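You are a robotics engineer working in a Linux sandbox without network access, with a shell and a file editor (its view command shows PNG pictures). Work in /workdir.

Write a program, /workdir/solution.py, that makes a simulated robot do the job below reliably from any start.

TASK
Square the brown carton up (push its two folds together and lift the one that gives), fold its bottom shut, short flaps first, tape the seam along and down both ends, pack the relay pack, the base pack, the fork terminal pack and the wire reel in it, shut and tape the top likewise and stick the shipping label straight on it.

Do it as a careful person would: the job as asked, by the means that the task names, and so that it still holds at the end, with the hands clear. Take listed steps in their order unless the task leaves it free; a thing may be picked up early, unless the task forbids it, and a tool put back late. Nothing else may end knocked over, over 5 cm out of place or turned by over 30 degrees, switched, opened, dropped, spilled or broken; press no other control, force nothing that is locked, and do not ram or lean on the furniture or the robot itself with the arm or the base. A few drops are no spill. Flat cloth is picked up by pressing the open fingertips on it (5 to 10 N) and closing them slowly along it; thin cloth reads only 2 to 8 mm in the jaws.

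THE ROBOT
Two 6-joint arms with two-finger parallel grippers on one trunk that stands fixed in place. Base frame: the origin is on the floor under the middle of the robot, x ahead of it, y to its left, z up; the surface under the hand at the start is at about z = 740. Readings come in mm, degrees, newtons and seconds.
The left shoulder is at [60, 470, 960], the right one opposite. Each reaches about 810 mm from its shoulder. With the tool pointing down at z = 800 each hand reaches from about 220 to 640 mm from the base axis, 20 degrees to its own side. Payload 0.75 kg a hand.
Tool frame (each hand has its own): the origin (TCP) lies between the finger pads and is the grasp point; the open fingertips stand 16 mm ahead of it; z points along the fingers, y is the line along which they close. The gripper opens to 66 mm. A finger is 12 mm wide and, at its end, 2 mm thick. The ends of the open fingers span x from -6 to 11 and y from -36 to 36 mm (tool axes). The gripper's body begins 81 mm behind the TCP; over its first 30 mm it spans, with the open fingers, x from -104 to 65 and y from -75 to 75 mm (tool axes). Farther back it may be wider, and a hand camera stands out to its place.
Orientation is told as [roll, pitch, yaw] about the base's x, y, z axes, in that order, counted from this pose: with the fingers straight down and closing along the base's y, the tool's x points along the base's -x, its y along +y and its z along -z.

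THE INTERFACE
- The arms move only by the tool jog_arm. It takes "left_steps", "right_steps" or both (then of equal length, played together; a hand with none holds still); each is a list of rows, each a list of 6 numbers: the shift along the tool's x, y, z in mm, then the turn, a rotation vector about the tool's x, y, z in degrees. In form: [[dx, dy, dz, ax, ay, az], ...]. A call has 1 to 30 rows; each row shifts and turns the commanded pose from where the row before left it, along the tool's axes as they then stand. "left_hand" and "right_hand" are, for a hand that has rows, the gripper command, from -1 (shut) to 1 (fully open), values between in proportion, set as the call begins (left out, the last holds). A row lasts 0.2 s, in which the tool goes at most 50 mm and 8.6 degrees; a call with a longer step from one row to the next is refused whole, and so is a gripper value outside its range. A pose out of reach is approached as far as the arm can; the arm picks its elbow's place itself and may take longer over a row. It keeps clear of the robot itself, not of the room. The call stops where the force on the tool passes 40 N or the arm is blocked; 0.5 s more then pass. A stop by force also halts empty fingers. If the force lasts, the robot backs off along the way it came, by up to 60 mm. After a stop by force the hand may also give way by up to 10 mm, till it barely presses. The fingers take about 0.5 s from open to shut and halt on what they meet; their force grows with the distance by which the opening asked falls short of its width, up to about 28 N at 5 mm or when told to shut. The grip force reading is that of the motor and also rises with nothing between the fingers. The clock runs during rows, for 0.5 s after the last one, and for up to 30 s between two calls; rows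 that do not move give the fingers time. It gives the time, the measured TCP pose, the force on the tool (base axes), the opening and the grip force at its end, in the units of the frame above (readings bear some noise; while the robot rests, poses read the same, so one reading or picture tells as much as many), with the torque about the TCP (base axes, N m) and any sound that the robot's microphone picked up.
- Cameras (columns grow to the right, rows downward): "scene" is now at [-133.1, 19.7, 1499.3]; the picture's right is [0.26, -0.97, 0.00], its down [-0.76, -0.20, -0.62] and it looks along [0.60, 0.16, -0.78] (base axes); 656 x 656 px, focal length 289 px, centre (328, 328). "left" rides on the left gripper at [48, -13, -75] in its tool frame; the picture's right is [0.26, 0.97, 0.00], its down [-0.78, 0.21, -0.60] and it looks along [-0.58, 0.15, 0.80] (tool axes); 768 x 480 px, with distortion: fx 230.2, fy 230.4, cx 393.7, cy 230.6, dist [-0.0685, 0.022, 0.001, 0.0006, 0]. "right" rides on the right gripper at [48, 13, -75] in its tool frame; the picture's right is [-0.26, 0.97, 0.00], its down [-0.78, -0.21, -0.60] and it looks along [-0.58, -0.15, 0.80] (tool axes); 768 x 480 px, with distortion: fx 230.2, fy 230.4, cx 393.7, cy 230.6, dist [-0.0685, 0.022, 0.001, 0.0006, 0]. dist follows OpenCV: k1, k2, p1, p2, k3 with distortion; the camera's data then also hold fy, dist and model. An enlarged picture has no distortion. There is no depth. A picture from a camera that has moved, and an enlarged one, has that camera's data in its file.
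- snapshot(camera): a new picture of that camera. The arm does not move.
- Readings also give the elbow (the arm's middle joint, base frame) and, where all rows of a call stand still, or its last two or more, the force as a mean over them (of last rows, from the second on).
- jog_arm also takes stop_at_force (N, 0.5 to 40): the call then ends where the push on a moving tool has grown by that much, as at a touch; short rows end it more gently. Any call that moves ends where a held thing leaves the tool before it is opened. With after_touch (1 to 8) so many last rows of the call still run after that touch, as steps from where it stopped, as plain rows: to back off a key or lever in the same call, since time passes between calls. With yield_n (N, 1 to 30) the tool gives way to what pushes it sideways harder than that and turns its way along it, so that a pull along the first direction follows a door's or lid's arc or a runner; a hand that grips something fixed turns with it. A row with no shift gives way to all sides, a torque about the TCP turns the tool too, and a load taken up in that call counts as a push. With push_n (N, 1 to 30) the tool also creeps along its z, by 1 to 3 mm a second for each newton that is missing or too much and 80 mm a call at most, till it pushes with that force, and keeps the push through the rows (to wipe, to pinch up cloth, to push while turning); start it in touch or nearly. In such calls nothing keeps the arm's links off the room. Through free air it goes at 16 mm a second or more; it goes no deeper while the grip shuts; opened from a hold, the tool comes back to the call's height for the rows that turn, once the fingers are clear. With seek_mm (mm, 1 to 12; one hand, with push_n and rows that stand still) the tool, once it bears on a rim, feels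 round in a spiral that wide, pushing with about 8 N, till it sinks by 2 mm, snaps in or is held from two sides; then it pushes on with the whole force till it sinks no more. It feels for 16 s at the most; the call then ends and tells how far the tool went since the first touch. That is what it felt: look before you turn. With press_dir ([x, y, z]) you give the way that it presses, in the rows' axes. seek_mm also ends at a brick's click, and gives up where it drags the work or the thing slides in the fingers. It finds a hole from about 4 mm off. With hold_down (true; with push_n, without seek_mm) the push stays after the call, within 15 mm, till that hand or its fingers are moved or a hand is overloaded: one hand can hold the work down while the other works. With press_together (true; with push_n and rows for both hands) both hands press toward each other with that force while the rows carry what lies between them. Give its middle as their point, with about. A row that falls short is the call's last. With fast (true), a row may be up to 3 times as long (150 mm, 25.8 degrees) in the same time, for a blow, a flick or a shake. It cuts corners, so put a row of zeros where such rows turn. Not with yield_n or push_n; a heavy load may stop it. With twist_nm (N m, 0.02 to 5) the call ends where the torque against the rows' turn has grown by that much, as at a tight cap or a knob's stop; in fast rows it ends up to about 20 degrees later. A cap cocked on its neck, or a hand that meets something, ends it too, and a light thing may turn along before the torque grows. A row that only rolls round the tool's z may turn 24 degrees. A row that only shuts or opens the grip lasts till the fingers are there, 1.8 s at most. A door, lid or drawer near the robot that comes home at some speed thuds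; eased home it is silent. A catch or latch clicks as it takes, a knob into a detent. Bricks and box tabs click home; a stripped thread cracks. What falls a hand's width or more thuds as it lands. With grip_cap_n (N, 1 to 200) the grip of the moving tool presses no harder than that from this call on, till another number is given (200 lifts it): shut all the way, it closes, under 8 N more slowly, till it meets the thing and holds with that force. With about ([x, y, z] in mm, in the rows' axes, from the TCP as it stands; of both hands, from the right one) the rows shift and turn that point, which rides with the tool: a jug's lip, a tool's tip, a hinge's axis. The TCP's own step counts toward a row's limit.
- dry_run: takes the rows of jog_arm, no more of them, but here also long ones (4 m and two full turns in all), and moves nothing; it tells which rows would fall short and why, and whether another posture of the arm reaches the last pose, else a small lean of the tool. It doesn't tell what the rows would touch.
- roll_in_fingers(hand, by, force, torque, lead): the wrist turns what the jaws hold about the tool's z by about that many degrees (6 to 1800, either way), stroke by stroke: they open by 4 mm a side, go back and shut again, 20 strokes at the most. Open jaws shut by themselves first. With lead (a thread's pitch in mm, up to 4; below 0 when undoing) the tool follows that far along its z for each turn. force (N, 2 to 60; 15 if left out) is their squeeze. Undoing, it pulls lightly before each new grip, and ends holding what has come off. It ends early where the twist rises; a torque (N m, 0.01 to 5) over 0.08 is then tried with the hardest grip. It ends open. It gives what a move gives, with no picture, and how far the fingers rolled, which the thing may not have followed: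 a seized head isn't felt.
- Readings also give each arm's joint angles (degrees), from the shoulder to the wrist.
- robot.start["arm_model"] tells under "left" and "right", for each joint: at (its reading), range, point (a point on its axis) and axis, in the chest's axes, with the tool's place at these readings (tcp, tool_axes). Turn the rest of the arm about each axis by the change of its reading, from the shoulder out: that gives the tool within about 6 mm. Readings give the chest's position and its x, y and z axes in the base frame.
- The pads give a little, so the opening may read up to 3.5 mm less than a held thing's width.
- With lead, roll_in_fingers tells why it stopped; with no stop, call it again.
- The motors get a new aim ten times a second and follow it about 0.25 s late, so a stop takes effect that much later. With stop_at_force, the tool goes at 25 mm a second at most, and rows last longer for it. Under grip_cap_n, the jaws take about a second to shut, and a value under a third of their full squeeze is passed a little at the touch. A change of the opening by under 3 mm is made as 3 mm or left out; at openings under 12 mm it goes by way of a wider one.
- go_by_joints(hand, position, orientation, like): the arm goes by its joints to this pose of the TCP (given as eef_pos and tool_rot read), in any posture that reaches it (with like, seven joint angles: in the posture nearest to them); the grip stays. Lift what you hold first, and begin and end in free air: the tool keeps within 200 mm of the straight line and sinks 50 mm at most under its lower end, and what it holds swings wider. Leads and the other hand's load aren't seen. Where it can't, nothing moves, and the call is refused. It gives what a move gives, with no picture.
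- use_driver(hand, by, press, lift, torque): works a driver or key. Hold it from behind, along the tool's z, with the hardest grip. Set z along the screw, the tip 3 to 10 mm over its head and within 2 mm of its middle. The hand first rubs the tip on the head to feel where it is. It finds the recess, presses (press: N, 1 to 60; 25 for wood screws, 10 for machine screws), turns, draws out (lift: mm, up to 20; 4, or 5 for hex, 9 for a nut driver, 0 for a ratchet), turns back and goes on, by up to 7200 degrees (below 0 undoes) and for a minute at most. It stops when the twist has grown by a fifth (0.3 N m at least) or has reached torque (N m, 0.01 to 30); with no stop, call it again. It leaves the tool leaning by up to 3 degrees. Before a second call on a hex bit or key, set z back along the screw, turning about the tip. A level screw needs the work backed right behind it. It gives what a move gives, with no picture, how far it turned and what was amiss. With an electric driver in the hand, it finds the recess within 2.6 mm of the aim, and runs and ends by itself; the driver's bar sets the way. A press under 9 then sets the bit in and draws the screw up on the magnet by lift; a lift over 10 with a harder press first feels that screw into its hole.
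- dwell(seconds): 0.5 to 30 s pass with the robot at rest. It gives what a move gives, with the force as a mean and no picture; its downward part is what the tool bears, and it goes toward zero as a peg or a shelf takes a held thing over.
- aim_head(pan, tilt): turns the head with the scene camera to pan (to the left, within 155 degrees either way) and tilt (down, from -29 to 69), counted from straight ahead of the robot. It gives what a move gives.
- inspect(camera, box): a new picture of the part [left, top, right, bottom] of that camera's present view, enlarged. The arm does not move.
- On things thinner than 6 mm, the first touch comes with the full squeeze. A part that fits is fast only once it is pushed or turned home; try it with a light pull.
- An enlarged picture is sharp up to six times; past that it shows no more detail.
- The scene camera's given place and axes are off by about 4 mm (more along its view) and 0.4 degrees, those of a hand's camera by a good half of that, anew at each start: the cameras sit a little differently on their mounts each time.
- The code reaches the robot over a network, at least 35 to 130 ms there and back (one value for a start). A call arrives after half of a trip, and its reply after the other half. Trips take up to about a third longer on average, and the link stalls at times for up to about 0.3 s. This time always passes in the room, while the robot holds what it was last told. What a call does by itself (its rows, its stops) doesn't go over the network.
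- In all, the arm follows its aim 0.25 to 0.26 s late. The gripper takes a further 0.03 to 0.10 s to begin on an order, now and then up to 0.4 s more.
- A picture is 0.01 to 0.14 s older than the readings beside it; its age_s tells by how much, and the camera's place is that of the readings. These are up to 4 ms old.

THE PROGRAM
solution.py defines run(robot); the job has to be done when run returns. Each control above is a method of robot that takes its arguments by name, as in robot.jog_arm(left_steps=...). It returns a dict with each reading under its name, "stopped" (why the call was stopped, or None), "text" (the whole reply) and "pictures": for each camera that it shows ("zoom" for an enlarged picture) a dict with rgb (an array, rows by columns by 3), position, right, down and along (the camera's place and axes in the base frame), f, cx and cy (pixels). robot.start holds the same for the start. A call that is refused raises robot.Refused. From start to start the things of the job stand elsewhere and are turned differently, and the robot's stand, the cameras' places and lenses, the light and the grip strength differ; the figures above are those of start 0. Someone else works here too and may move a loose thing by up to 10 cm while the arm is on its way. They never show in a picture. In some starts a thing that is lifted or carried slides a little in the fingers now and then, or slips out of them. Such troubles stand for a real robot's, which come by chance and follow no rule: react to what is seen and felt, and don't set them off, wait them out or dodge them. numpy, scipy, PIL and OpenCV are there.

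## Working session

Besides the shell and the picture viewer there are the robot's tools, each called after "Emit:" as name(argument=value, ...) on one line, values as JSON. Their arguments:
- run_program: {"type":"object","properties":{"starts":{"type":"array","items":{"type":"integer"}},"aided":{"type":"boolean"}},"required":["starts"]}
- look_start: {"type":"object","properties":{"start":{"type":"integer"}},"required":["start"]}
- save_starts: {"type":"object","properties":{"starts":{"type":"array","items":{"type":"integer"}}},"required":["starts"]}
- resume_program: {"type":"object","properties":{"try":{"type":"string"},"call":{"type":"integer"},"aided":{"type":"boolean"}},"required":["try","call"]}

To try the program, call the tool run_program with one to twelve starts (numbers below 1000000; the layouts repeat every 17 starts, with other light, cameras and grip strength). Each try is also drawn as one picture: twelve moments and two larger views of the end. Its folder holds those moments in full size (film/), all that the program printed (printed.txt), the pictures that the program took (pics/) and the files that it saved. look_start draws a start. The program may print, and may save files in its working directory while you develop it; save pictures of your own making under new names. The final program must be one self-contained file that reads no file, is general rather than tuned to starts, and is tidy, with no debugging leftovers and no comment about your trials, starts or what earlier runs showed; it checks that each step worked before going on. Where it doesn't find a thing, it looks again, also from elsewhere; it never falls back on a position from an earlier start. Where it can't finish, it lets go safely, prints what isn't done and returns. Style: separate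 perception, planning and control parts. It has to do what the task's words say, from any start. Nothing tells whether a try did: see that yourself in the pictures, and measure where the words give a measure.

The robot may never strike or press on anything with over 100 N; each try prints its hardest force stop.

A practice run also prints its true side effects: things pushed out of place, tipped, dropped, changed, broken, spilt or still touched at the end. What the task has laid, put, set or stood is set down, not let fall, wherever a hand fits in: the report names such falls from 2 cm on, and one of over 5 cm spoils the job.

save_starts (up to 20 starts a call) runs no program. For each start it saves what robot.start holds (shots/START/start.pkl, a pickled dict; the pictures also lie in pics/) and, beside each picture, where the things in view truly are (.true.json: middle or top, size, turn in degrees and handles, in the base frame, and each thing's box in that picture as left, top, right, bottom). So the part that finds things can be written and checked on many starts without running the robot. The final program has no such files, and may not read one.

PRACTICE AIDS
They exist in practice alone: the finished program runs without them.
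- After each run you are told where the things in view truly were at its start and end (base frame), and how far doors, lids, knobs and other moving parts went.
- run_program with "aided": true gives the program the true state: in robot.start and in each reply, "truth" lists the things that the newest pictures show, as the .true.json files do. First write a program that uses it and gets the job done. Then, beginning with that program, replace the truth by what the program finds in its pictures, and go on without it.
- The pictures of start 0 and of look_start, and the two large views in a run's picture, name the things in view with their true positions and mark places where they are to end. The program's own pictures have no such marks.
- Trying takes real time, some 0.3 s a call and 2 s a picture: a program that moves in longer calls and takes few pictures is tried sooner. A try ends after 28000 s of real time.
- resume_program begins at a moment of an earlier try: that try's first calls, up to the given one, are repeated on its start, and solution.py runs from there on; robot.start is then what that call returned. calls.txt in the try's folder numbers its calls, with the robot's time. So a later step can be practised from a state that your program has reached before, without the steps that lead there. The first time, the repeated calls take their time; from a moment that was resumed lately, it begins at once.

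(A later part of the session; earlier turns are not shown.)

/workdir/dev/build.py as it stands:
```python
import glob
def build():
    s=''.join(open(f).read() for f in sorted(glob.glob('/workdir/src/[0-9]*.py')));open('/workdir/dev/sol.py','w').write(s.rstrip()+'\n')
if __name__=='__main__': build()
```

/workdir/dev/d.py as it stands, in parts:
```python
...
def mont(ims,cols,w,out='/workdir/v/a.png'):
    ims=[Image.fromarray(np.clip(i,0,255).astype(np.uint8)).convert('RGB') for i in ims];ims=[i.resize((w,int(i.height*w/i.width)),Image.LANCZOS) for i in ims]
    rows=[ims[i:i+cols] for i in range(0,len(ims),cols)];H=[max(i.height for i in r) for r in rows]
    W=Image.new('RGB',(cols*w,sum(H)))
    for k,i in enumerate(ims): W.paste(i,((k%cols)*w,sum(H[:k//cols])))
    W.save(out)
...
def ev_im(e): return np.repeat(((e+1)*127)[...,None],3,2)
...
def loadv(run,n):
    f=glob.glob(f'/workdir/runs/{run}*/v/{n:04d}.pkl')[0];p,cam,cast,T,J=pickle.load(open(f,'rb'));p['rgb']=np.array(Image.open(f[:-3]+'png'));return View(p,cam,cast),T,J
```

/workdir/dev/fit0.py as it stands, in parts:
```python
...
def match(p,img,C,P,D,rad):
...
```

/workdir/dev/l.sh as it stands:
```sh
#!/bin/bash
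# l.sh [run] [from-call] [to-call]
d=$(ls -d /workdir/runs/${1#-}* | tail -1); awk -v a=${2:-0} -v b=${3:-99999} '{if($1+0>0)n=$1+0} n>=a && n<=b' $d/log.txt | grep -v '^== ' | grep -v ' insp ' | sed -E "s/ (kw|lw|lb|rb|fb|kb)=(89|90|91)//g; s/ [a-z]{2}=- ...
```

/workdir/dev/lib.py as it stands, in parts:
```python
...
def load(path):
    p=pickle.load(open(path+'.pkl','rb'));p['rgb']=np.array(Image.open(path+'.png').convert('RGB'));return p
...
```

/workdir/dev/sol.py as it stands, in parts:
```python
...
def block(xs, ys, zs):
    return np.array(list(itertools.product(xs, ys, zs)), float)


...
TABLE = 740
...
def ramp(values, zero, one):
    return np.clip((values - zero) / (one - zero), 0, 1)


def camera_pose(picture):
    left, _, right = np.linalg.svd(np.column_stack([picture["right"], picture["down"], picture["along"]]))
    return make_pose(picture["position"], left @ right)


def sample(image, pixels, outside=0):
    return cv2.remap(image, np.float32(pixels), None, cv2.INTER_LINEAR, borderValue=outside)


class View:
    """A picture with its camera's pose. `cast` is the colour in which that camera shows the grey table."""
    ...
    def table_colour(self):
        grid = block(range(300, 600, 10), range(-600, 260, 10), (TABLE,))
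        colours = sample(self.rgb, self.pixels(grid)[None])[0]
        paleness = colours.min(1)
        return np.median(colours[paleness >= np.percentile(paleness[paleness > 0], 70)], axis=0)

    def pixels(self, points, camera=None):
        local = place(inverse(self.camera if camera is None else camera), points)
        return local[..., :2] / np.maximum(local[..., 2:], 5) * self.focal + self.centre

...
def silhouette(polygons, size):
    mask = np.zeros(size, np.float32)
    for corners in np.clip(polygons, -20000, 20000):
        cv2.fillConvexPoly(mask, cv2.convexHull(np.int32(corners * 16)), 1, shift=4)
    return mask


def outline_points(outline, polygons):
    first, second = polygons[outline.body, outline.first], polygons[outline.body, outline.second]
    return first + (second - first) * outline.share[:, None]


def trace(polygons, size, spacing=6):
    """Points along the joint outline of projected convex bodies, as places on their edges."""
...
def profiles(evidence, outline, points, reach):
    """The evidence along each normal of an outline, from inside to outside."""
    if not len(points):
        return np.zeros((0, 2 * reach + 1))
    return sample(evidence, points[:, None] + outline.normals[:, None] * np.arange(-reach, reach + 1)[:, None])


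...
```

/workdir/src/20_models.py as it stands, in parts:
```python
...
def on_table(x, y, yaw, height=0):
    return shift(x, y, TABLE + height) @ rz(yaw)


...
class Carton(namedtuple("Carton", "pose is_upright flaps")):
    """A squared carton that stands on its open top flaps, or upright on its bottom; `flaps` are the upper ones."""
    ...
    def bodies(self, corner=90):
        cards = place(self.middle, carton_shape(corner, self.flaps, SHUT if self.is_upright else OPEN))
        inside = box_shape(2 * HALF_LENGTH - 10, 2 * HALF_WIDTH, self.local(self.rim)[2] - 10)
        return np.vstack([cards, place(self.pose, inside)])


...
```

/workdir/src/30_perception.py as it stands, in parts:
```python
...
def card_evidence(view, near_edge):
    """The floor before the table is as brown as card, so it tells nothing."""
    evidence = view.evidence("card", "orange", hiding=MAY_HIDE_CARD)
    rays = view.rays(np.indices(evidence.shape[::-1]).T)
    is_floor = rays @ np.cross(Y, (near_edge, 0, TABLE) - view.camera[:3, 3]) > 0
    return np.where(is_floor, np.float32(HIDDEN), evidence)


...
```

```bash
cd /workdir; bash dev/l.sh 105_start143 364 392 | cut -c1-200; bash dev/l.sh 105_start141 372 408 | cut -c1-200
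```

```text
   fit carton [356.  -58.6 -11.7  90.1  89.9  88.6  90.   89. ] 0.77 0.88
   fit tape gun [ 437.8 -512.8   -7.5] 0.55 0.74
   fit carton [356.  -58.6 -11.7  90.1  89.8  88.3  90.   88.5] 0.80 0.91
372 t867 jog_ carry_between_hands:2066  l[376  35 102] o66 r[ 338 -153  103] o66 C[ 340 -135  866] y-11 t90
373 t868 jog_ carry_between_hands:2067  r[ 336 -152  101] o66 C[ 340 -135  866] y-11 t90
374 t875 jog_ carry_between_hands:2068  l[327  80 248] o66 r[327 -78 251] o66 C[ 343  -77 1006] y-1 t90
375 t882 jog_ carry_between_hands:2068  l[326  80 180] o66 r[327 -79 182] o66 C[323 -79 900] y179 t91
376 t885 jog_ carry_between_hands:2068  l[327  81  77] o66 r[323 -81  74] o66 C[319 -79 792] y177 t90
377 t889 jog_ carry_between_hands:2070  l[326 119 164] o66 r[ 328 -119  163] o66 C[320 -78 792] y177 t90
378 t891 jog_ turn_over:2257  l[328 118 234] o66 r[ 327 -119  233] o66 C[320 -78 792] y177 t90
   fit carton [296.7  -4.1  -3.1  89.9   6.9  -3.1   0.   53.1] 0.20 0.75
   fit carton [324.8   0.2  -3.1  89.6   0.    1.4   0.    0.1] 0.23 0.90
382 t895 aim_ see_carton:2059  C[320 -78 792] y177 t90
383 t895 snap see_carton:2059  C[320 -78 792] y177 t90 taken
   fit carton [319.1  -7.7  -3.2  90.2   9.8  -4.2   0.   50.4] 0.23 0.67
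   fit carton [320.4  -7.4  -3.4  90.8   7.5  -3.9  10.3  51.6] 0.22 0.68
387 t899 aim_ see_carton:2059  C[320 -78 792] y177 t90
388 t899 snap see_carton:2059  C[320 -78 792] y177 t90 taken
SETBACK the carton is not seen as expected
389 t900 jog_ back_off:1910  l[328 119 234] o66 C[320 -78 792] y177 t90
390 t902 jog_ back_off:1910  l[330 142 302] o66 C[320 -78 792] y177 t90
   fit tape gun [ 429.1 -613.7    8.1] 0.59 0.88
   fit carton [344.2 -59.5 -20.8  89.6  89.9  89.1  90.   88.7] 0.71 0.88
379 t762 jog_ carry_between_hands:2066  l[378  31 103] o66 r[ 311 -150  103] o66 C[ 311 -138  866] y-22 t90
380 t764 jog_ carry_between_hands:2067  l[380  30 103] o66 C[ 311 -138  866] y-22 t90
381 t765 jog_ carry_between_hands:2067  l[377  29 102] o66 C[ 311 -138  866] y-22 t90
382 t766 jog_ carry_between_hands:2067  l[378  28 104] o66 C[ 311 -138  866] y-22 t90
383 t767 jog_ carry_between_hands:2067  l[377  29 102] o66 C[ 311 -138  866] y-22 t90
384 t774 jog_ carry_between_hands:2068  l[331  77 248] o66 r[332 -78 248] o66 C[ 342  -84 1003] y-2 t89
385 t780 jog_ carry_between_hands:2068  l[328  77 180] o66 r[332 -80 180] o66 C[321 -86 903] y179 t92
386 t784 jog_ carry_between_hands:2068  l[331  80  77] o66 r[329 -81  73] o66 C[318 -85 795] y177 t91
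387 t787 jog_ carry_between_hands:2070  l[334 119 162] o66 r[ 332 -119  165] o66 C[319 -84 792] y177 t90
388 t789 jog_ turn_over:2257  l[336 119 232] o66 r[ 332 -119  234] o66 C[319 -84 792] y177 t90
   fit carton [328.2  -1.3  -2.7  90.    0.    1.2   0.    1.9] 0.30 0.88
   fit carton [328.4  -1.3  -2.7  90.1   0.    1.2   0.    1.8] 0.30 0.88
392 t792 aim_ see_carton:2059  C[319 -84 792] y177 t90
393 t792 snap see_carton:2059  C[319 -84 792] y177 t90 taken
   fit carton [327.3   0.8  -2.6  89.8   0.    1.5   0.    1. ] 0.38 0.95
395 t793 aim_ see_carton:2059  C[319 -84 792] y177 t90
396 t793 snap see_carton:2059  C[319 -84 792] y177 t90 taken
   fit carton [329.   -0.9  -2.6  89.9  -2.1   1.6   0.   54. ] 0.30 0.66
   fit carton [327.9  -1.4  -2.7  89.9   0.    1.2   0.    1.8] 0.28 0.84
400 t796 aim_ see_carton:2059  C[319 -84 792] y177 t90
401 t796 snap see_carton:2059  C[319 -84 792] y177 t90 taken
   fit carton [327.1   0.8  -2.7  89.7  -1.    1.5   0.    1.5] 0.31 0.88
   fit carton [327.3   0.7  -2.7  89.8   0.    1.5   0.    1.8] 0.30 0.80
405 t799 aim_ see_carton:2059  C[319 -84 792] y177 t90
406 t799 snap see_carton:2059  C[319 -84 792] y177 t90 taken
SETBACK the carton is not seen as expected
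407 t800 jog_ back_off:1910  l[335 118 232] o66 C[319 -84 792] y177 t90
408 t802 jog_ back_off:1910  l[334 141 301] o66 C[319 -84 792] y177 t90
```

```bash
cd /workdir/dev; ls ../runs/105_start143/v | grep png | tail -12 | tr '\n' ' '; cat > t1.py <<'E'
from d import *
ims=[]
for run,n in (('105_start143',379),('105_start143',397),('105_start141',389),('105_start141',415)):
    v,T,J=loadv(run,n);ims+=[v.rgb,ev_im(card_evidence(v,220))]
mont(ims,4,420)
E
python3 t1.py; sed -n 110,200p ../src/30_perception.py
```

```text
0407.png 0408.png 0409.png 0412.png 0413.png 0414.png 0417.png 0418.png 0419.png 0422.png 0423.png 0424.png             count = min(150, int(length(edge) / spacing + 0.6))
            rows += [(body, first, second, (k + 0.5) / count, *(edge[::-1] * (1, -1) / length(edge)))
                     for k in range(count)]
    rows = np.reshape(rows or [(0, 0, 0, 0, 1, 0)], (-1, 6))
    outline = Outline(*rows[:, :3].T.astype(int), rows[:, 3], rows[:, 4:])
    beyond = outline_points(outline, polygons) + outline.normals * np.reshape((2.5, 7), (2, 1, 1))
    free = sample(silhouette(polygons, size), beyond, outside=1).max(0) < 0.5
    return Outline(*(part[free] for part in outline))


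def profiles(evidence, outline, points, reach):
    """The evidence along each normal of an outline, from inside to outside."""
    if not len(points):
        return np.zeros((0, 2 * reach + 1))
    return sample(evidence, points[:, None] + outline.normals[:, None] * np.arange(-reach, reach + 1)[:, None])


def find_edges(evidence, outline, points, reach):
    """How far out from each outline point the thing's edge is seen, and whether it is seen at all."""
    wide = 8
    sums = np.pad(np.cumsum(profiles(evidence, outline, points, reach + wide), 1), ((0, 0), (1, 0)))
    middle = np.arange(wide, sums.shape[1] - wide)
    steps = [(2 * sums[:, middle] - sums[:, middle - width] - sums[:, middle + width]) / width for width in (wide, 3)]
    offsets = middle - reach - wide - 0.5
    score = steps[0] + steps[1] - 0.5 * np.abs(offsets) / (reach + 5)
    rows, best = np.arange(len(points)), np.clip(score.argmax(1), 1, len(middle) - 2)
    before, peak, after = (score[rows, best + k] for k in (-1, 0, 1))
    fraction = np.clip((after - before) / np.maximum(4 * peak - 2 * before - 2 * after, 1e-3), -0.5, 0.5)
    return offsets[best] + fraction, steps[0][rows, best] > 1.35


def judge(layers, values):
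    """The share of the outlines that the pictures confirm, of all and of those that they show."""
    confirmed = refuted = total = 0
    for evidence, polygons in layers:
        outline = trace(polygons(values), evidence.shape)
        across = profiles(evidence, outline, outline_points(outline, polygons(values)), 6)
        inner, outer = across[:, :3].mean(1), across[:, -3:].mean(1)
        confirmed += np.sum((inner > 0.4) & (outer < -0.4))
        refuted += np.sum((inner < -0.4) | (outer > 0.5))
        total += len(inner)
    return Fit(values, confirmed / max(total, 1), confirmed / max(confirmed + refuted, 1))


def fit_outlines(layers, guess, spread, reaches=(40, 25, 15, 8, 5, 5), noise=4.0):
    """Adjusts values, each held near its guess by its spread, until the outlines lie on the edges seen."""
    guess, spread = np.asarray(guess, float), np.asarray(spread, float)
    scaled = np.zeros(len(guess))
    for reach in reaches:
        values = guess + scaled * spread
        slopes, gaps = [], []
        for evidence, polygons in layers:
            outline = trace(polygons(values), evidence.shape)
            points = outline_points(outline, polygons(values))
            offsets, seen = find_edges(evidence, outline, points, reach)
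            moves = [outline_points(outline, polygons(values + nudge)) - points for nudge in np.diag(spread / 100)]
            slopes.append((np.array(moves) * outline.normals).sum(2).T[seen] * 100)
            gaps.append(offsets[seen])
        slopes, gaps = np.vstack(slopes), np.concatenate(gaps)
        change = np.zeros(len(guess))
        for tolerance in reach / np.array([1, 2, 3, 4, 4]):
            weights = 1 / (1 + ((gaps - slopes @ change) / tolerance) ** 2) / noise ** 2
            change = np.linalg.solve(slopes.T * weights @ slopes + np.eye(len(guess)),
                                     slopes.T * weights @ gaps - scaled)
        scaled += change
    return judge(layers, guess + scaled * spread)


def slide_to_match(view, evidence, shape, spot, within):
    """Slides a shape over the table to where it covers the most evidence; gives that amount and the place."""
    scale = 4
    small = cv2.resize(evidence, None, fx=1 / scale, fy=1 / scale, interpolation=cv2.INTER_AREA)
    spot = np.array(spot, float)
    for reach in (within, within / 4 + 10, 8):
        bodies = place(on_table(*spot), shape)
        middle = bodies.mean((0, 1))
        margin = math.ceil(reach * view.focal / length(middle - view.camera[:3, 3]) / scale)
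        mask = silhouette((view.pixels(bodies) + 0.5) / scale - 0.5, small.shape)
        _, score, _, best = cv2.minMaxLoc(cv2.matchTemplate(np.pad(small, margin), mask, cv2.TM_CCORR))
        spot[:2] += (view.points(view.pixels(middle) + (np.array(best) - margin) * scale, middle[2]) - middle)[:2]
    return score, spot


def best_match(view, evidence, shape, spots, within):
    return max((slide_to_match(view, evidence, shape, spot, within) for spot in spots), key=lambda match: match[0])[1]


def fit_on_table(view, evidence, shape, spot):
    layer = Layer(evidence, lambda values: view.pixels(place(on_table(*values), shape)))
    return fit_outlines([layer], spot, (30, 30, 30))
```

View /workdir/v/a.png

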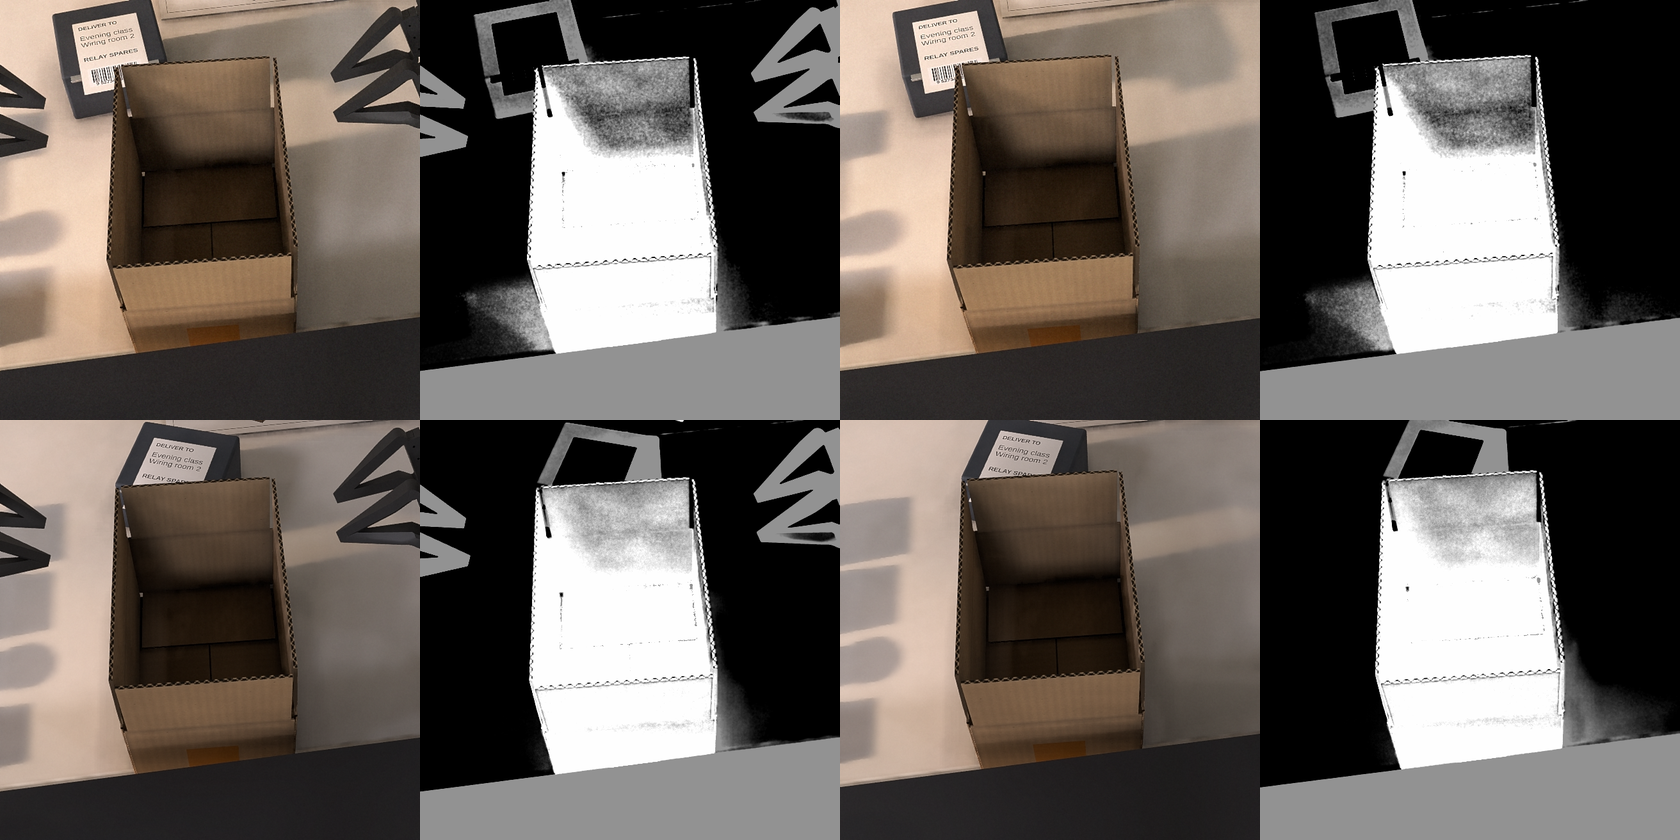

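```bash
cd /workdir/dev; cat >> d.py <<'E'

def judged(view,ev,polys):
    im=np.ascontiguousarray(view.rgb).copy();o=trace(polys,ev.shape);P=outline_points(o,polys);a=profiles(ev,o,P,6);i,u=a[:,:3].mean(1),a[:,-3:].mean(1)
    for p,ii,uu in zip(P,i,u): cv2.circle(im,(int(p[0]),int(p[1])),2,(0,255,0) if ii>.4 and uu<-.4 else (255,0,0) if ii<-.4 or uu>.5 else (0,120,255),-1)
    return im
E
cat > t1.py <<'E'
from d import *
ims=[]
for run,n,val in (('105_start143',379,(324.8,0.2,-3.1,89.6,0,1.4,0,.1)),('105_start141',389,(328.2,-1.3,-2.7,90,0,1.2,0,1.9))):
    v,T,J=loadv(run,n);c=Carton(on_table(*val[:3]),True,val[4:]);ev=card_evidence(v,220);ims+=[judged(v,ev,v.pixels(c.bodies(val[3])))];print(v.rgb.shape,len(trace(v.pixels(c.bodies(val[3])),ev.shape).body))
mont(ims,2,700)
E
python3 t1.py; grep -n "class Carton" -A48 ../src/20_models.py
```

```text
(656, 656, 3) 286
(656, 656, 3) 284
40:class Carton(namedtuple("Carton", "pose is_upright flaps")):
41-    """A squared carton that stands on its open top flaps, or upright on its bottom; `flaps` are the upper ones."""
42-
43-    @property
44-    def middle(self):
45-        return self.pose @ shift(z=HALF_HEIGHT + (CARD / 2 if self.is_upright else FLAP + 0.5))
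46-
47-    @property
48-    def rim(self):
49-        """The frame at the height of the long flaps' hinges."""
50-        return self.middle @ shift(z=HALF_HEIGHT)
51-
52-    @property
53-    def short_flaps(self):
54-        return self.flaps[::2]
55-
56-    @property
57-    def long_flaps(self):
58-        return self.flaps[1::2]
59-
60-    def with_short_flaps(self, far, near):
61-        return self._replace(flaps=(far, self.flaps[1], near, self.flaps[3]))
62-
63-    def with_long_flaps(self, left, right):
64-        return self._replace(flaps=(self.flaps[0], left, self.flaps[2], right))
65-
66-    def local(self, pose):
67-        return place(inverse(self.pose), pose[:3, 3])
68-
69-    def holds(self, pose):
70-        return bool((np.abs(self.local(pose)[:2]) < (HALF_LENGTH, HALF_WIDTH)).all())
71-
72-    def bodies(self, corner=90):
73-        cards = place(self.middle, carton_shape(corner, self.flaps, SHUT if self.is_upright else OPEN))
74-        inside = box_shape(2 * HALF_LENGTH - 10, 2 * HALF_WIDTH, self.local(self.rim)[2] - 10)
75-        return np.vstack([cards, place(self.pose, inside)])
76-
77-
78-def sleeve_middle(rise):
79-    """The middle of a lying carton, from the middle of its lowest wall; its z points to the bottom flaps."""
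80-    return make_pose((0, -HALF_WIDTH * cos(rise), CARD + HALF_WIDTH * sin(rise)), np.column_stack([-Y, Z, -X]))
81-
82-
83-def sleeve_shape(rise):
84-    """The carton lying on a long wall, with its short walls risen from the flat by an angle."""
85-    return place(sleeve_middle(rise), carton_shape(rise))
86-
87-
88-MAY_HIDE_CARD = ("dark", "blue", "green", "red")
```

View /workdir/v/a.png

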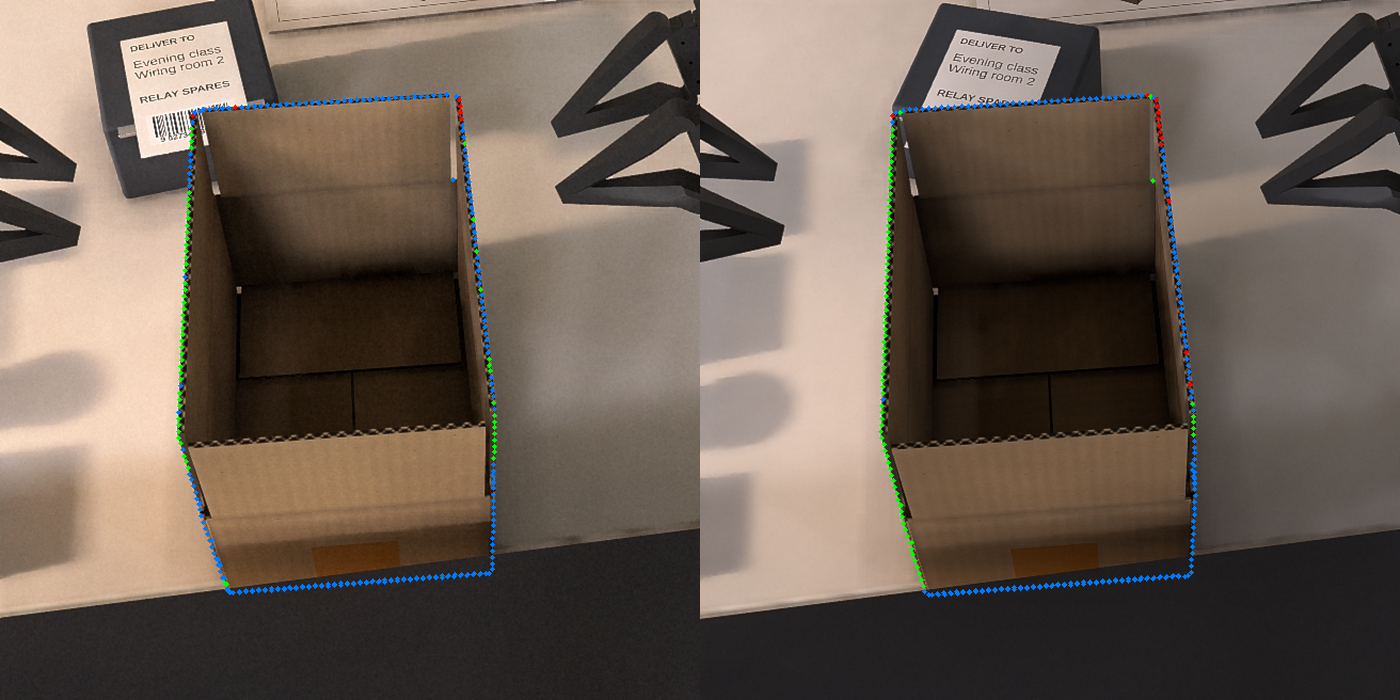

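```bash
cd /workdir/dev; ls; cat > t2.py <<'E'
from d import *
for s in sorted(int(x) for x in os.listdir('/workdir/shots')):
    p=pickle.load(open(f'/workdir/shots/{s}/start.pkl','rb'))['pictures']['scene'];v=View(p,camera_pose(p));c=v.table_colour()
    grid = block(range(300, 600, 5), range(-600, 260, 5), (TABLE,))
    col=(sample(cv2.GaussianBlur(v.rgb,(0,0),1), v.pixels(grid)[None])[0]+3.)/c;L=col.max(1);wc=np.log(col[:,0]/col[:,2]);o=[]
    for lo,hi in ((.5,.65),(.65,.8),(.8,.95),(.95,1.3)):
        m=(L>lo)&(L<hi)&(abs(wc)<.3);o.append(f'{m.mean():.2f}:{np.median(wc[m]):+.2f}')
    print(s,np.int32(c),*o)
E
python3 t2.py
```

```text
__pycache__
build.py
cal.py
col.py
cs.py
d.py
ed.py
fake.py
fit0.py
fit1.py
g.py
g1.py
g2.py
gh.py
gv.py
h.py
hq.py
k.py
l.sh
lib.py
m.py
rg.py
sol.py
staged.pkl
t.py
t.sh
t1.py
t2.py
t_mouth.py
tc.py
tf.py
tp.py
tq.py
ts.py
x.py
0 [154 146 136] 0.02:-0.00 0.06:+0.04 0.16:+0.02 0.31:-0.00
1 [150 133 126] 0.02:-0.02 0.05:+0.03 0.13:+0.04 0.31:+0.00
2 [177 164 164] 0.03:+0.06 0.10:+0.04 0.19:+0.04 0.25:+0.00
3 [196 186 173] 0.01:-0.02 0.05:+0.03 0.18:+0.04 0.34:+0.01
4 [171 163 157] 0.02:-0.04 0.06:+0.02 0.24:+0.01 0.30:-0.01
5 [139 132 128] 0.02:-0.04 0.07:+0.03 0.17:+0.02 0.34:-0.00
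6 [153 148 146] 0.02:+0.05 0.08:+0.06 0.20:+0.03 0.27:+0.00
7 [173 166 162] 0.01:-0.04 0.06:+0.03 0.20:+0.03 0.35:-0.00
8 [187 188 184] 0.06:+0.04 0.14:+0.02 0.24:+0.02 0.23:-0.00
9 [180 174 168] 0.02:-0.03 0.06:+0.06 0.16:+0.02 0.41:+0.00
10 [147 141 144] 0.02:+0.01 0.04:+0.04 0.13:+0.04 0.27:+0.01
11 [150 144 138] 0.02:-0.04 0.06:+0.02 0.16:+0.03 0.34:+0.00
12 [178 169 164] 0.03:-0.01 0.09:+0.04 0.21:+0.01 0.25:+0.00
13 [133 128 118] 0.03:+0.00 0.07:+0.00 0.15:+0.01 0.26:-0.02
14 [156 154 152] 0.04:+0.03 0.08:+0.03 0.28:+0.01 0.24:-0.00
15 [151 143 137] 0.02:-0.04 0.09:+0.03 0.17:+0.02 0.28:-0.01
16 [205 183 174] 0.03:+0.02 0.07:+0.05 0.16:+0.02 0.34:+0.00
100 [146 139 135] 0.03:-0.04 0.07:+0.02 0.17:+0.04 0.28:+0.00
101 [192 179 175] 0.03:+0.01 0.07:+0.04 0.16:+0.01 0.33:-0.00
102 [163 153 146] 0.02:-0.00 0.07:+0.03 0.17:+0.01 0.30:-0.00
103 [163 156 152] 0.02:+0.02 0.08:+0.03 0.14:+0.03 0.27:+0.00
104 [159 151 142] 0.03:+0.05 0.11:+0.04 0.14:+0.03 0.27:-0.00
105 [179 176 171] 0.02:-0.03 0.06:+0.02 0.17:+0.01 0.32:+0.00
106 [148 139 132] 0.02:+0.01 0.08:+0.05 0.23:+0.04 0.29:+0.00
107 [150 146 140] 0.02:-0.00 0.06:+0.04 0.16:+0.03 0.36:+0.01
108 [162 153 150] 0.03:+0.05 0.09:+0.05 0.19:+0.04 0.27:-0.00
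109 [154 146 138] 0.02:+0.01 0.07:+0.04 0.25:+0.03 0.27:+0.00
110 [168 166 162] 0.04:+0.03 0.11:+0.03 0.26:+0.02 0.24:+0.00
111 [149 146 146] 0.03:+0.01 0.09:+0.02 0.19:+0.01 0.37:-0.00
112 [129 118 107] 0.02:+0.02 0.05:+0.03 0.15:+0.01 0.30:-0.00
113 [146 148 155] 0.02:+0.01 0.05:+0.08 0.15:+0.07 0.36:+0.01
114 [186 172 161] 0.03:+0.01 0.13:+0.05 0.25:+0.02 0.23:+0.00
115 [125 127 130] 0.03:+0.03 0.07:+0.03 0.14:+0.02 0.28:-0.00
116 [153 149 147] 0.03:+0.03 0.08:+0.03 0.22:+0.02 0.30:+0.00
117 [144 141 142] 0.02:-0.08 0.07:+0.06 0.17:+0.05 0.27:-0.00
118 [146 128 112] 0.03:+0.03 0.08:+0.03 0.15:+0.02 0.33:-0.01
119 [162 157 151] 0.01:+0.00 0.05:+0.04 0.18:+0.02 0.32:-0.00
120 [162 157 147] 0.02:+0.01 0.06:+0.04 0.16:+0.02 0.24:-0.00
121 [151 152 149] 0.04:+0.04 0.10:+0.03 0.17:+0.03 0.24:-0.00
122 [141 134 123] 0.02:-0.04 0.06:+0.05 0.24:+0.03 0.27:-0.01
123 [159 147 133] 0.02:-0.02 0.06:+0.04 0.24:+0.03 0.32:-0.00
124 [180 174 175] 0.02:-0.03 0.05:+0.03 0.16:+0.02 0.35:+0.01
125 [148 135 124] 0.03:+0.07 0.09:+0.07 0.20:+0.04 0.24:+0.00
126 [155 155 163] 0.01:-0.03 0.06:+0.02 0.18:+0.01 0.36:+0.00
127 [131 125 122] 0.06:+0.05 0.14:+0.02 0.22:+0.02 0.24:+0.00
128 [134 133 129] 0.03:+0.00 0.07:+0.05 0.20:+0.02 0.37:-0.00
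129 [149 143 139] 0.02:+0.02 0.07:+0.05 0.16:+0.03 0.23:+0.01
130 [151 149 149] 0.02:+0.01 0.07:+0.04 0.19:+0.03 0.30:+0.01
131 [159 150 149] 0.03:-0.00 0.11:+0.06 0.19:+0.03 0.21:+0.00
132 [140 130 121] 0.03:-0.01 0.08:+0.01 0.15:+0.01 0.26:-0.02
133 [137 132 130] 0.03:+0.03 0.11:+0.04 0.16:+0.02 0.33:-0.00
134 [188 185 186] 0.02:-0.00 0.08:+0.05 0.18:+0.02 0.28:-0.01
135 [166 161 156] 0.04:+0.02 0.08:+0.04 0.16:+0.02 0.33:-0.00
136 [138 130 119] 0.02:+0.02 0.06:+0.04 0.22:+0.03 0.25:+0.00
137 [146 135 122] 0.02:-0.01 0.07:+0.01 0.13:+0.01 0.26:-0.01
138 [180 163 156] 0.04:+0.01 0.12:+0.02 0.15:-0.01 0.22:+0.02
139 [186 180 177] 0.02:+0.01 0.06:+0.05 0.20:+0.02 0.31:+0.01
```

Emit:
save_starts(starts=[140,141,142,143,144,145,146,147,148,149,150,151,152,153,154,155,156,157,158,159])

```text
shots/140: start.pkl, pics/000_scene.true.json, pics/000_right.true.json, pics/000_left.true.json
shots/141: start.pkl, pics/000_scene.true.json, pics/000_right.true.json, pics/000_left.true.json
shots/142: start.pkl, pics/000_scene.true.json, pics/000_right.true.json, pics/000_left.true.json
shots/143: start.pkl, pics/000_scene.true.json, pics/000_right.true.json, pics/000_left.true.json
shots/144: start.pkl, pics/000_scene.true.json, pics/000_right.true.json, pics/000_left.true.json
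shots/145: start.pkl, pics/000_scene.true.json, pics/000_right.true.json, pics/000_left.true.json
shots/146: start.pkl, pics/000_scene.true.json, pics/000_right.true.json, pics/000_left.true.json
shots/147: start.pkl, pics/000_scene.true.json, pics/000_right.true.json, pics/000_left.true.json
shots/148: start.pkl, pics/000_scene.true.json, pics/000_right.true.json, pics/000_left.true.json
shots/149: start.pkl, pics/000_scene.true.json, pics/000_right.true.json, pics/000_left.true.json
shots/150: start.pkl, pics/000_scene.true.json, pics/000_right.true.json, pics/000_left.true.json
shots/151: start.pkl, pics/000_scene.true.json, pics/000_right.true.json, pics/000_left.true.json
shots/152: start.pkl, pics/000_scene.true.json, pics/000_right.true.json, pics/000_left.true.json
shots/153: start.pkl, pics/000_scene.true.json, pics/000_right.true.json, pics/000_left.true.json
shots/154: start.pkl, pics/000_scene.true.json, pics/000_right.true.json, pics/000_left.true.json
shots/155: start.pkl, pics/000_scene.true.json, pics/000_right.true.json, pics/000_left.true.json
shots/156: start.pkl, pics/000_scene.true.json, pics/000_right.true.json, pics/000_left.true.json
shots/157: start.pkl, pics/000_scene.true.json, pics/000_right.true.json, pics/000_left.true.json
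shots/158: start.pkl, pics/000_scene.true.json, pics/000_right.true.json, pics/000_left.true.json
shots/159: start.pkl, pics/000_scene.true.json, pics/000_right.true.json, pics/000_left.true.json
```

```bash
cd /workdir/dev; python3 t2.py | tail -20; cat > t1.py <<'E'
from d import *
ims=[np.array(Image.open(f'/workdir/shots/{s}/pics/000_scene.png').convert('RGB'))[60:480] for s in range(140,160)]
mont(ims,5,340)
E
python3 t1.py
```

```text
140 [172 169 166] 0.02:-0.03 0.06:+0.03 0.25:+0.02 0.30:-0.00
141 [178 161 151] 0.06:-0.03 0.20:-0.05 0.14:-0.06 0.20:+0.00
142 [149 138 131] 0.02:+0.06 0.11:+0.06 0.20:+0.03 0.26:-0.00
143 [201 179 163] 0.02:-0.01 0.09:-0.01 0.19:-0.04 0.32:-0.01
144 [156 156 163] 0.05:+0.05 0.12:+0.03 0.23:+0.01 0.27:+0.00
145 [140 136 130] 0.03:+0.01 0.08:+0.04 0.20:+0.03 0.33:+0.00
146 [128 121 114] 0.02:-0.01 0.05:+0.03 0.16:+0.02 0.27:-0.01
147 [170 164 154] 0.02:+0.00 0.06:+0.04 0.15:+0.02 0.36:+0.00
148 [155 146 138] 0.04:-0.00 0.12:+0.04 0.23:+0.02 0.28:+0.00
149 [156 148 142] 0.03:+0.04 0.07:+0.03 0.14:+0.02 0.27:-0.00
150 [160 146 134] 0.02:+0.01 0.08:+0.02 0.16:+0.01 0.36:-0.01
151 [161 151 144] 0.02:-0.00 0.08:+0.03 0.17:+0.00 0.24:-0.02
152 [141 138 135] 0.05:+0.03 0.08:+0.04 0.16:+0.02 0.34:-0.00
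153 [121 117 114] 0.02:+0.01 0.07:+0.03 0.19:+0.02 0.26:-0.00
154 [151 149 150] 0.02:-0.01 0.07:+0.02 0.14:+0.02 0.25:-0.01
155 [164 148 136] 0.03:+0.04 0.09:+0.03 0.19:+0.02 0.24:-0.00
156 [139 131 125] 0.02:-0.03 0.08:+0.04 0.22:+0.03 0.25:+0.00
157 [130 129 123] 0.02:-0.03 0.05:+0.00 0.15:+0.01 0.40:-0.01
158 [143 137 126] 0.02:-0.03 0.08:+0.02 0.19:+0.02 0.31:+0.00
159 [161 154 148] 0.02:+0.04 0.09:+0.05 0.21:+0.03 0.28:-0.00
```

View /workdir/v/a.png

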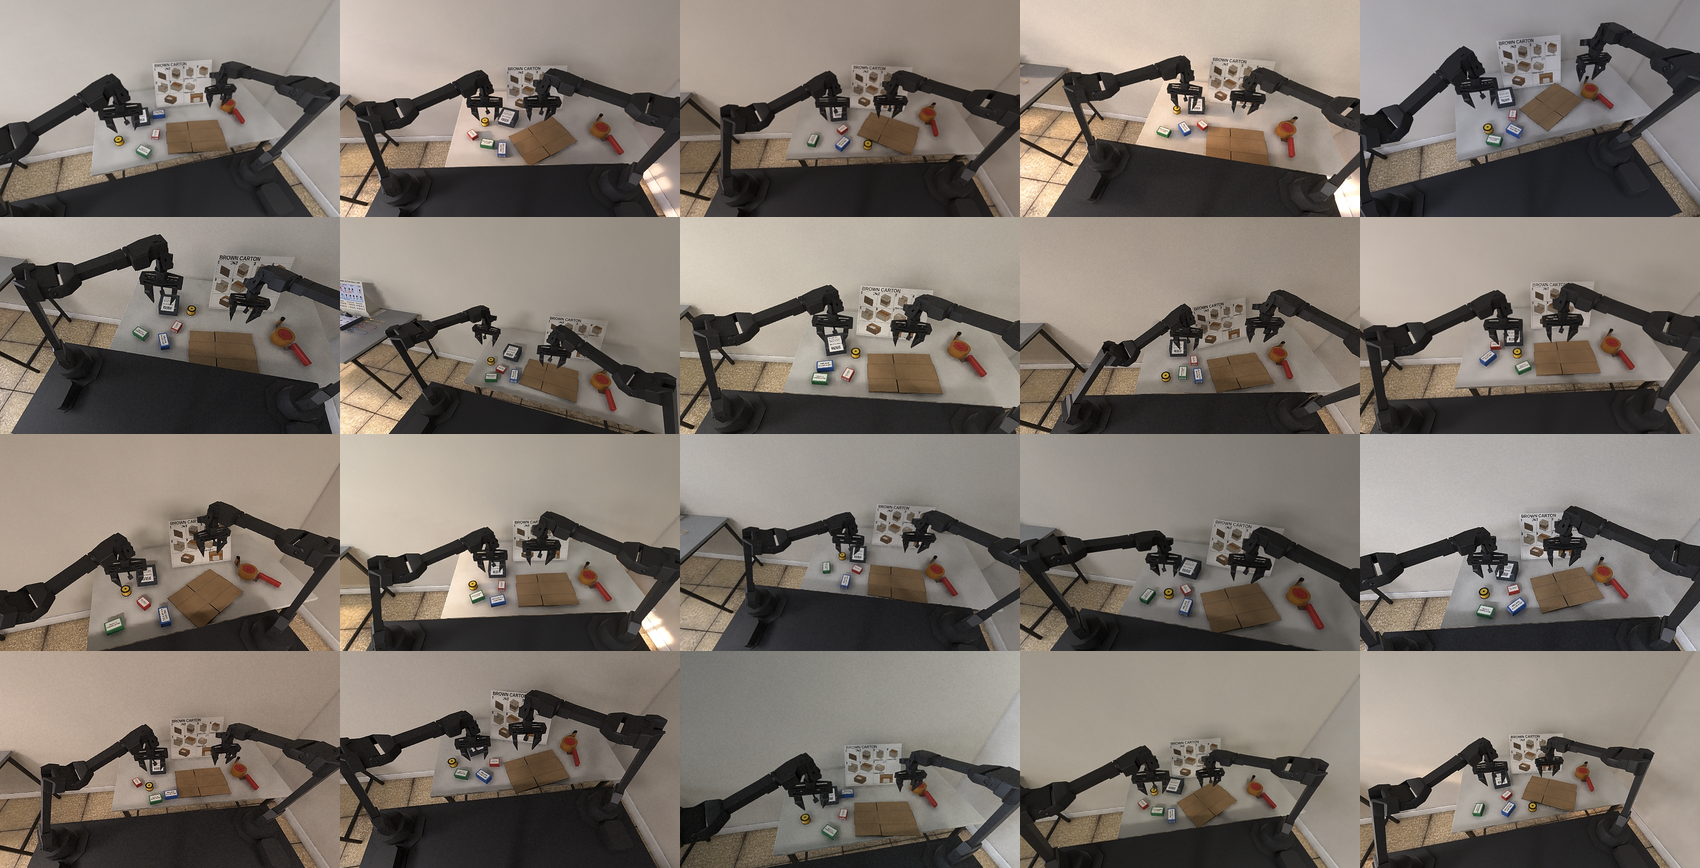

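Emit:
save_starts(starts=[160,161,162,163,164,165,166,167,168,169,170,171,172,173,174,175,176,177,178,179])

```text
shots/160: start.pkl, pics/000_scene.true.json, pics/000_right.true.json, pics/000_left.true.json
shots/161: start.pkl, pics/000_scene.true.json, pics/000_right.true.json, pics/000_left.true.json
shots/162: start.pkl, pics/000_scene.true.json, pics/000_right.true.json, pics/000_left.true.json
shots/163: start.pkl, pics/000_scene.true.json, pics/000_right.true.json, pics/000_left.true.json
shots/164: start.pkl, pics/000_scene.true.json, pics/000_right.true.json, pics/000_left.true.json
shots/165: start.pkl, pics/000_scene.true.json, pics/000_right.true.json, pics/000_left.true.json
shots/166: start.pkl, pics/000_scene.true.json, pics/000_right.true.json, pics/000_left.true.json
shots/167: start.pkl, pics/000_scene.true.json, pics/000_right.true.json, pics/000_left.true.json
shots/168: start.pkl, pics/000_scene.true.json, pics/000_right.true.json, pics/000_left.true.json
shots/169: start.pkl, pics/000_scene.true.json, pics/000_right.true.json, pics/000_left.true.json
shots/170: start.pkl, pics/000_scene.true.json, pics/000_right.true.json, pics/000_left.true.json
shots/171: start.pkl, pics/000_scene.true.json, pics/000_right.true.json, pics/000_left.true.json
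shots/172: start.pkl, pics/000_scene.true.json, pics/000_right.true.json, pics/000_left.true.json
shots/173: start.pkl, pics/000_scene.true.json, pics/000_right.true.json, pics/000_left.true.json
shots/174: start.pkl, pics/000_scene.true.json, pics/000_right.true.json, pics/000_left.true.json
shots/175: start.pkl, pics/000_scene.true.json, pics/000_right.true.json, pics/000_left.true.json
shots/176: start.pkl, pics/000_scene.true.json, pics/000_right.true.json, pics/000_left.true.json
shots/177: start.pkl, pics/000_scene.true.json, pics/000_right.true.json, pics/000_left.true.json
shots/178: start.pkl, pics/000_scene.true.json, pics/000_right.true.json, pics/000_left.true.json
shots/179: start.pkl, pics/000_scene.true.json, pics/000_right.true.json, pics/000_left.true.json
```

Emit:
save_starts(starts=[180,181,182,183,184,185,186,187,188,189,190,191,192,193,194,195,196,197,198,199])

```text
shots/180: start.pkl, pics/000_scene.true.json, pics/000_right.true.json, pics/000_left.true.json
shots/181: start.pkl, pics/000_scene.true.json, pics/000_right.true.json, pics/000_left.true.json
shots/182: start.pkl, pics/000_scene.true.json, pics/000_right.true.json, pics/000_left.true.json
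shots/183: start.pkl, pics/000_scene.true.json, pics/000_right.true.json, pics/000_left.true.json
shots/184: start.pkl, pics/000_scene.true.json, pics/000_right.true.json, pics/000_left.true.json
shots/185: start.pkl, pics/000_scene.true.json, pics/000_right.true.json, pics/000_left.true.json
shots/186: start.pkl, pics/000_scene.true.json, pics/000_right.true.json, pics/000_left.true.json
shots/187: start.pkl, pics/000_scene.true.json, pics/000_right.true.json, pics/000_left.true.json
shots/188: start.pkl, pics/000_scene.true.json, pics/000_right.true.json, pics/000_left.true.json
shots/189: start.pkl, pics/000_scene.true.json, pics/000_right.true.json, pics/000_left.true.json
shots/190: start.pkl, pics/000_scene.true.json, pics/000_right.true.json, pics/000_left.true.json
shots/191: start.pkl, pics/000_scene.true.json, pics/000_right.true.json, pics/000_left.true.json
shots/192: start.pkl, pics/000_scene.true.json, pics/000_right.true.json, pics/000_left.true.json
shots/193: start.pkl, pics/000_scene.true.json, pics/000_right.true.json, pics/000_left.true.json
shots/194: start.pkl, pics/000_scene.true.json, pics/000_right.true.json, pics/000_left.true.json
shots/195: start.pkl, pics/000_scene.true.json, pics/000_right.true.json, pics/000_left.true.json
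shots/196: start.pkl, pics/000_scene.true.json, pics/000_right.true.json, pics/000_left.true.json
shots/197: start.pkl, pics/000_scene.true.json, pics/000_right.true.json, pics/000_left.true.json
shots/198: start.pkl, pics/000_scene.true.json, pics/000_right.true.json, pics/000_left.true.json
shots/199: start.pkl, pics/000_scene.true.json, pics/000_right.true.json, pics/000_left.true.json
```

```bash
cd /workdir/dev; cat > t2.py <<'E'
from d import *
R=[]
for s in sorted(int(x) for x in os.listdir('/workdir/shots')):
    p=pickle.load(open(f'/workdir/shots/{s}/start.pkl','rb'))['pictures']['scene'];v=View(p,camera_pose(p));c=v.table_colour()
    grid = block(range(300, 600, 5), range(-600, 260, 5), (TABLE,))
    col=(sample(cv2.GaussianBlur(v.rgb,(0,0),1), v.pixels(grid)[None])[0]+3.)/c;L=col.max(1);wc=np.log(col[:,0]/col[:,2])
    m=(L>.6)&(abs(wc)<.2);R.append((np.polyfit(L[m],wc[m],1)[0],s,np.percentile(L[m],98)))
R.sort(reverse=True);print([(s,round(a,2),round(b,2)) for a,s,b in R[:20]])
mont([np.array(Image.open(f'/workdir/shots/{s}/pics/000_scene.png').convert('RGB'))[100:440] for a,s,b in R[:16]],4,400)
E
python3 t2.py | sed 's/np.float64//g'
```

```text
[(141, (0.09), (1.28)), (174, (0.04), (1.17)), (151, (0.03), (1.45)), (138, (0.02), (1.23)), (143, (0.01), (1.21)), (157, (-0.03), (1.13)), (175, (-0.06), (1.18)), (127, (-0.07), (1.11)), (8, (-0.07), (1.08)), (161, (-0.07), (1.14)), (126, (-0.07), (1.18)), (144, (-0.08), (1.12)), (105, (-0.08), (1.18)), (4, (-0.08), (1.11)), (124, (-0.08), (1.29)), (181, (-0.08), (1.2)), (130, (-0.08), (1.3)), (11, (-0.08), (1.28)), (167, (-0.08), (1.13)), (110, (-0.09), (1.11))]
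```

View /workdir/v/a.png

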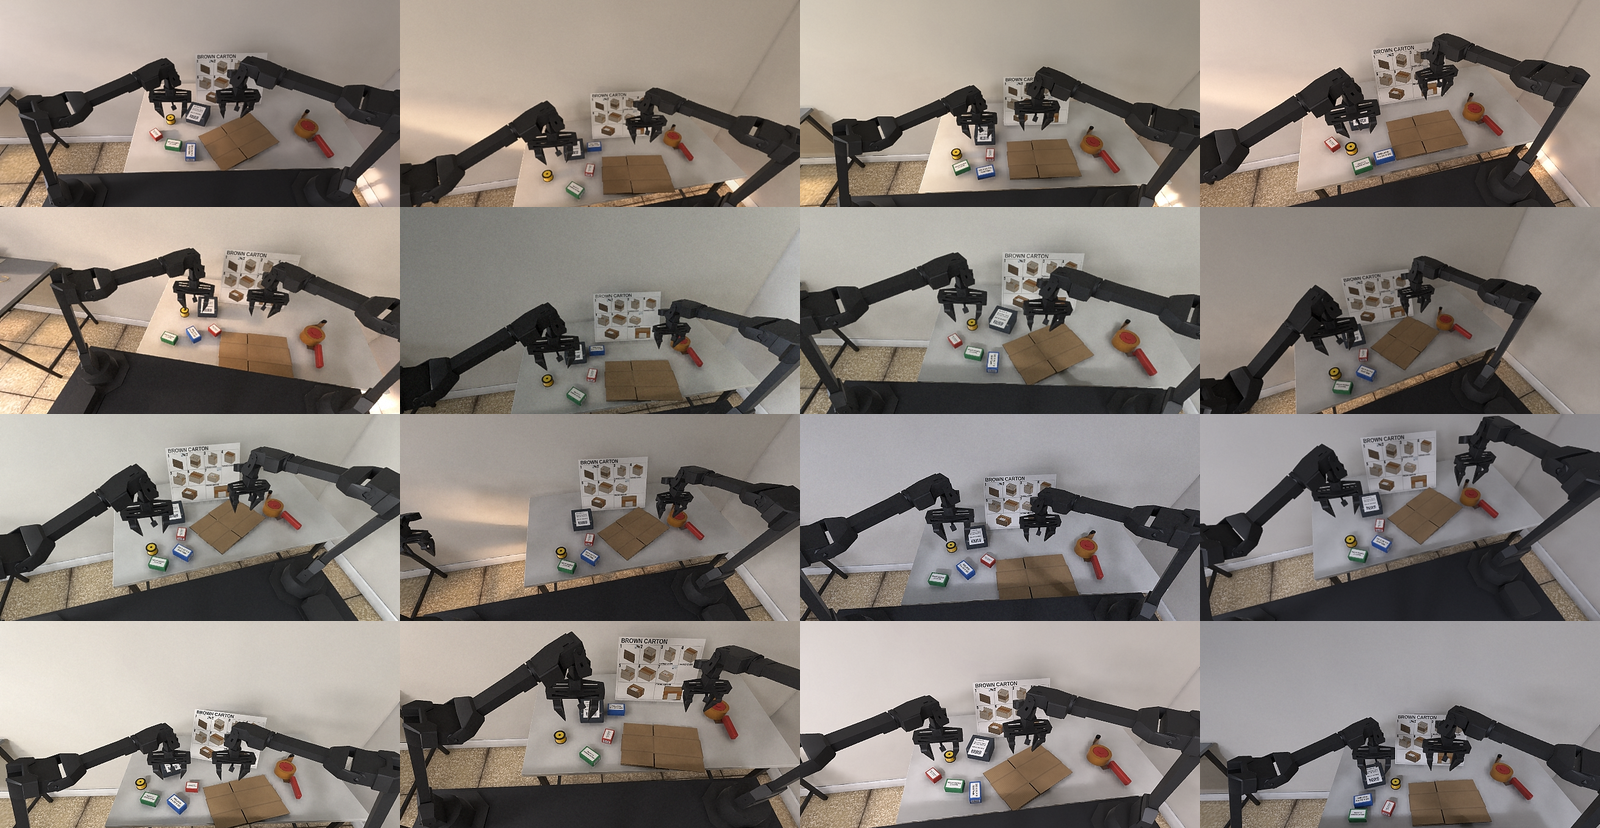

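```bash
cd /workdir/dev; cat >> d.py <<'E'

def fits(run,what):
    """(view number, values, seen, agreement, stage) of logged fits"""
    import re
    o=[];n=None;st=0
    for l in open(glob.glob(f'/workdir/runs/{run}*/log.txt')[0]):
        m=re.match(r'(\d+) t\d+ insp',l)
        if m: n=int(m[1])
        m=re.match(r'== checkpoint \d+ (\d+)',l)
        if m: st=int(m[1])
        m=re.match(rf'   fit {what} \[(.*)\] (\S+) (\S+)',l)
        if m: o.append((n,np.array(m[1].split(),float),float(m[2]),float(m[3]),st))
    return o
def chroma(v):
    red, green, blue = np.moveaxis(np.float32((cv2.GaussianBlur(v.rgb, (0, 0), 0.8) + 3.0) / v.cast), -1, 0)
    return np.maximum.reduce([red,green,blue]),np.log(red/green),np.log(blue/green)
E
cat > t1.py <<'E'
from d import *
ims=[]
for run in ('105_start141','105_start143','105_start140','105_start130','105_start136','105_start110'):
    H=np.zeros((3,120,150))
    for n,val,s,a,st in fits(run,'carton'):
        if a<.84: continue
        v,T,J=loadv(run,n);c=Carton(on_table(*val[:3]),T['brown carton']['centre'][2]<820,tuple(val[4:]))
        m=np.uint8(silhouette(v.pixels(c.bodies(val[3])),v.rgb.shape[:2]));di=cv2.distanceTransform(m,cv2.DIST_L2,3);do=cv2.distanceTransform(1-m,cv2.DIST_L2,3)
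        L,w,cd=chroma(v)
        for k,mm in ((0,(di>3)&(di<12)),(1,(do>3)&(do<12))):
            H[k]+=np.histogram2d(.9-(w-cd)[mm],L[mm],[120,150],[[0,1.2],[0,1.5]])[0]
    im=np.uint8(np.clip(np.log1p(H)/6*255,0,255)).transpose(1,2,0).copy();im=cv2.resize(im,None,fx=4,fy=4,interpolation=0)
    for x in range(600): im[int((.9-.28+.11*ramp(x/400,.7,1))*400),x]=(255,255,255);im[360,x]=(0,0,255)
    for x in (200,400): im[:,x]=(0,0,255)
    ims.append(im)
mont(ims,3,560)
E
python3 t1.py
```

```text
(no output)
```

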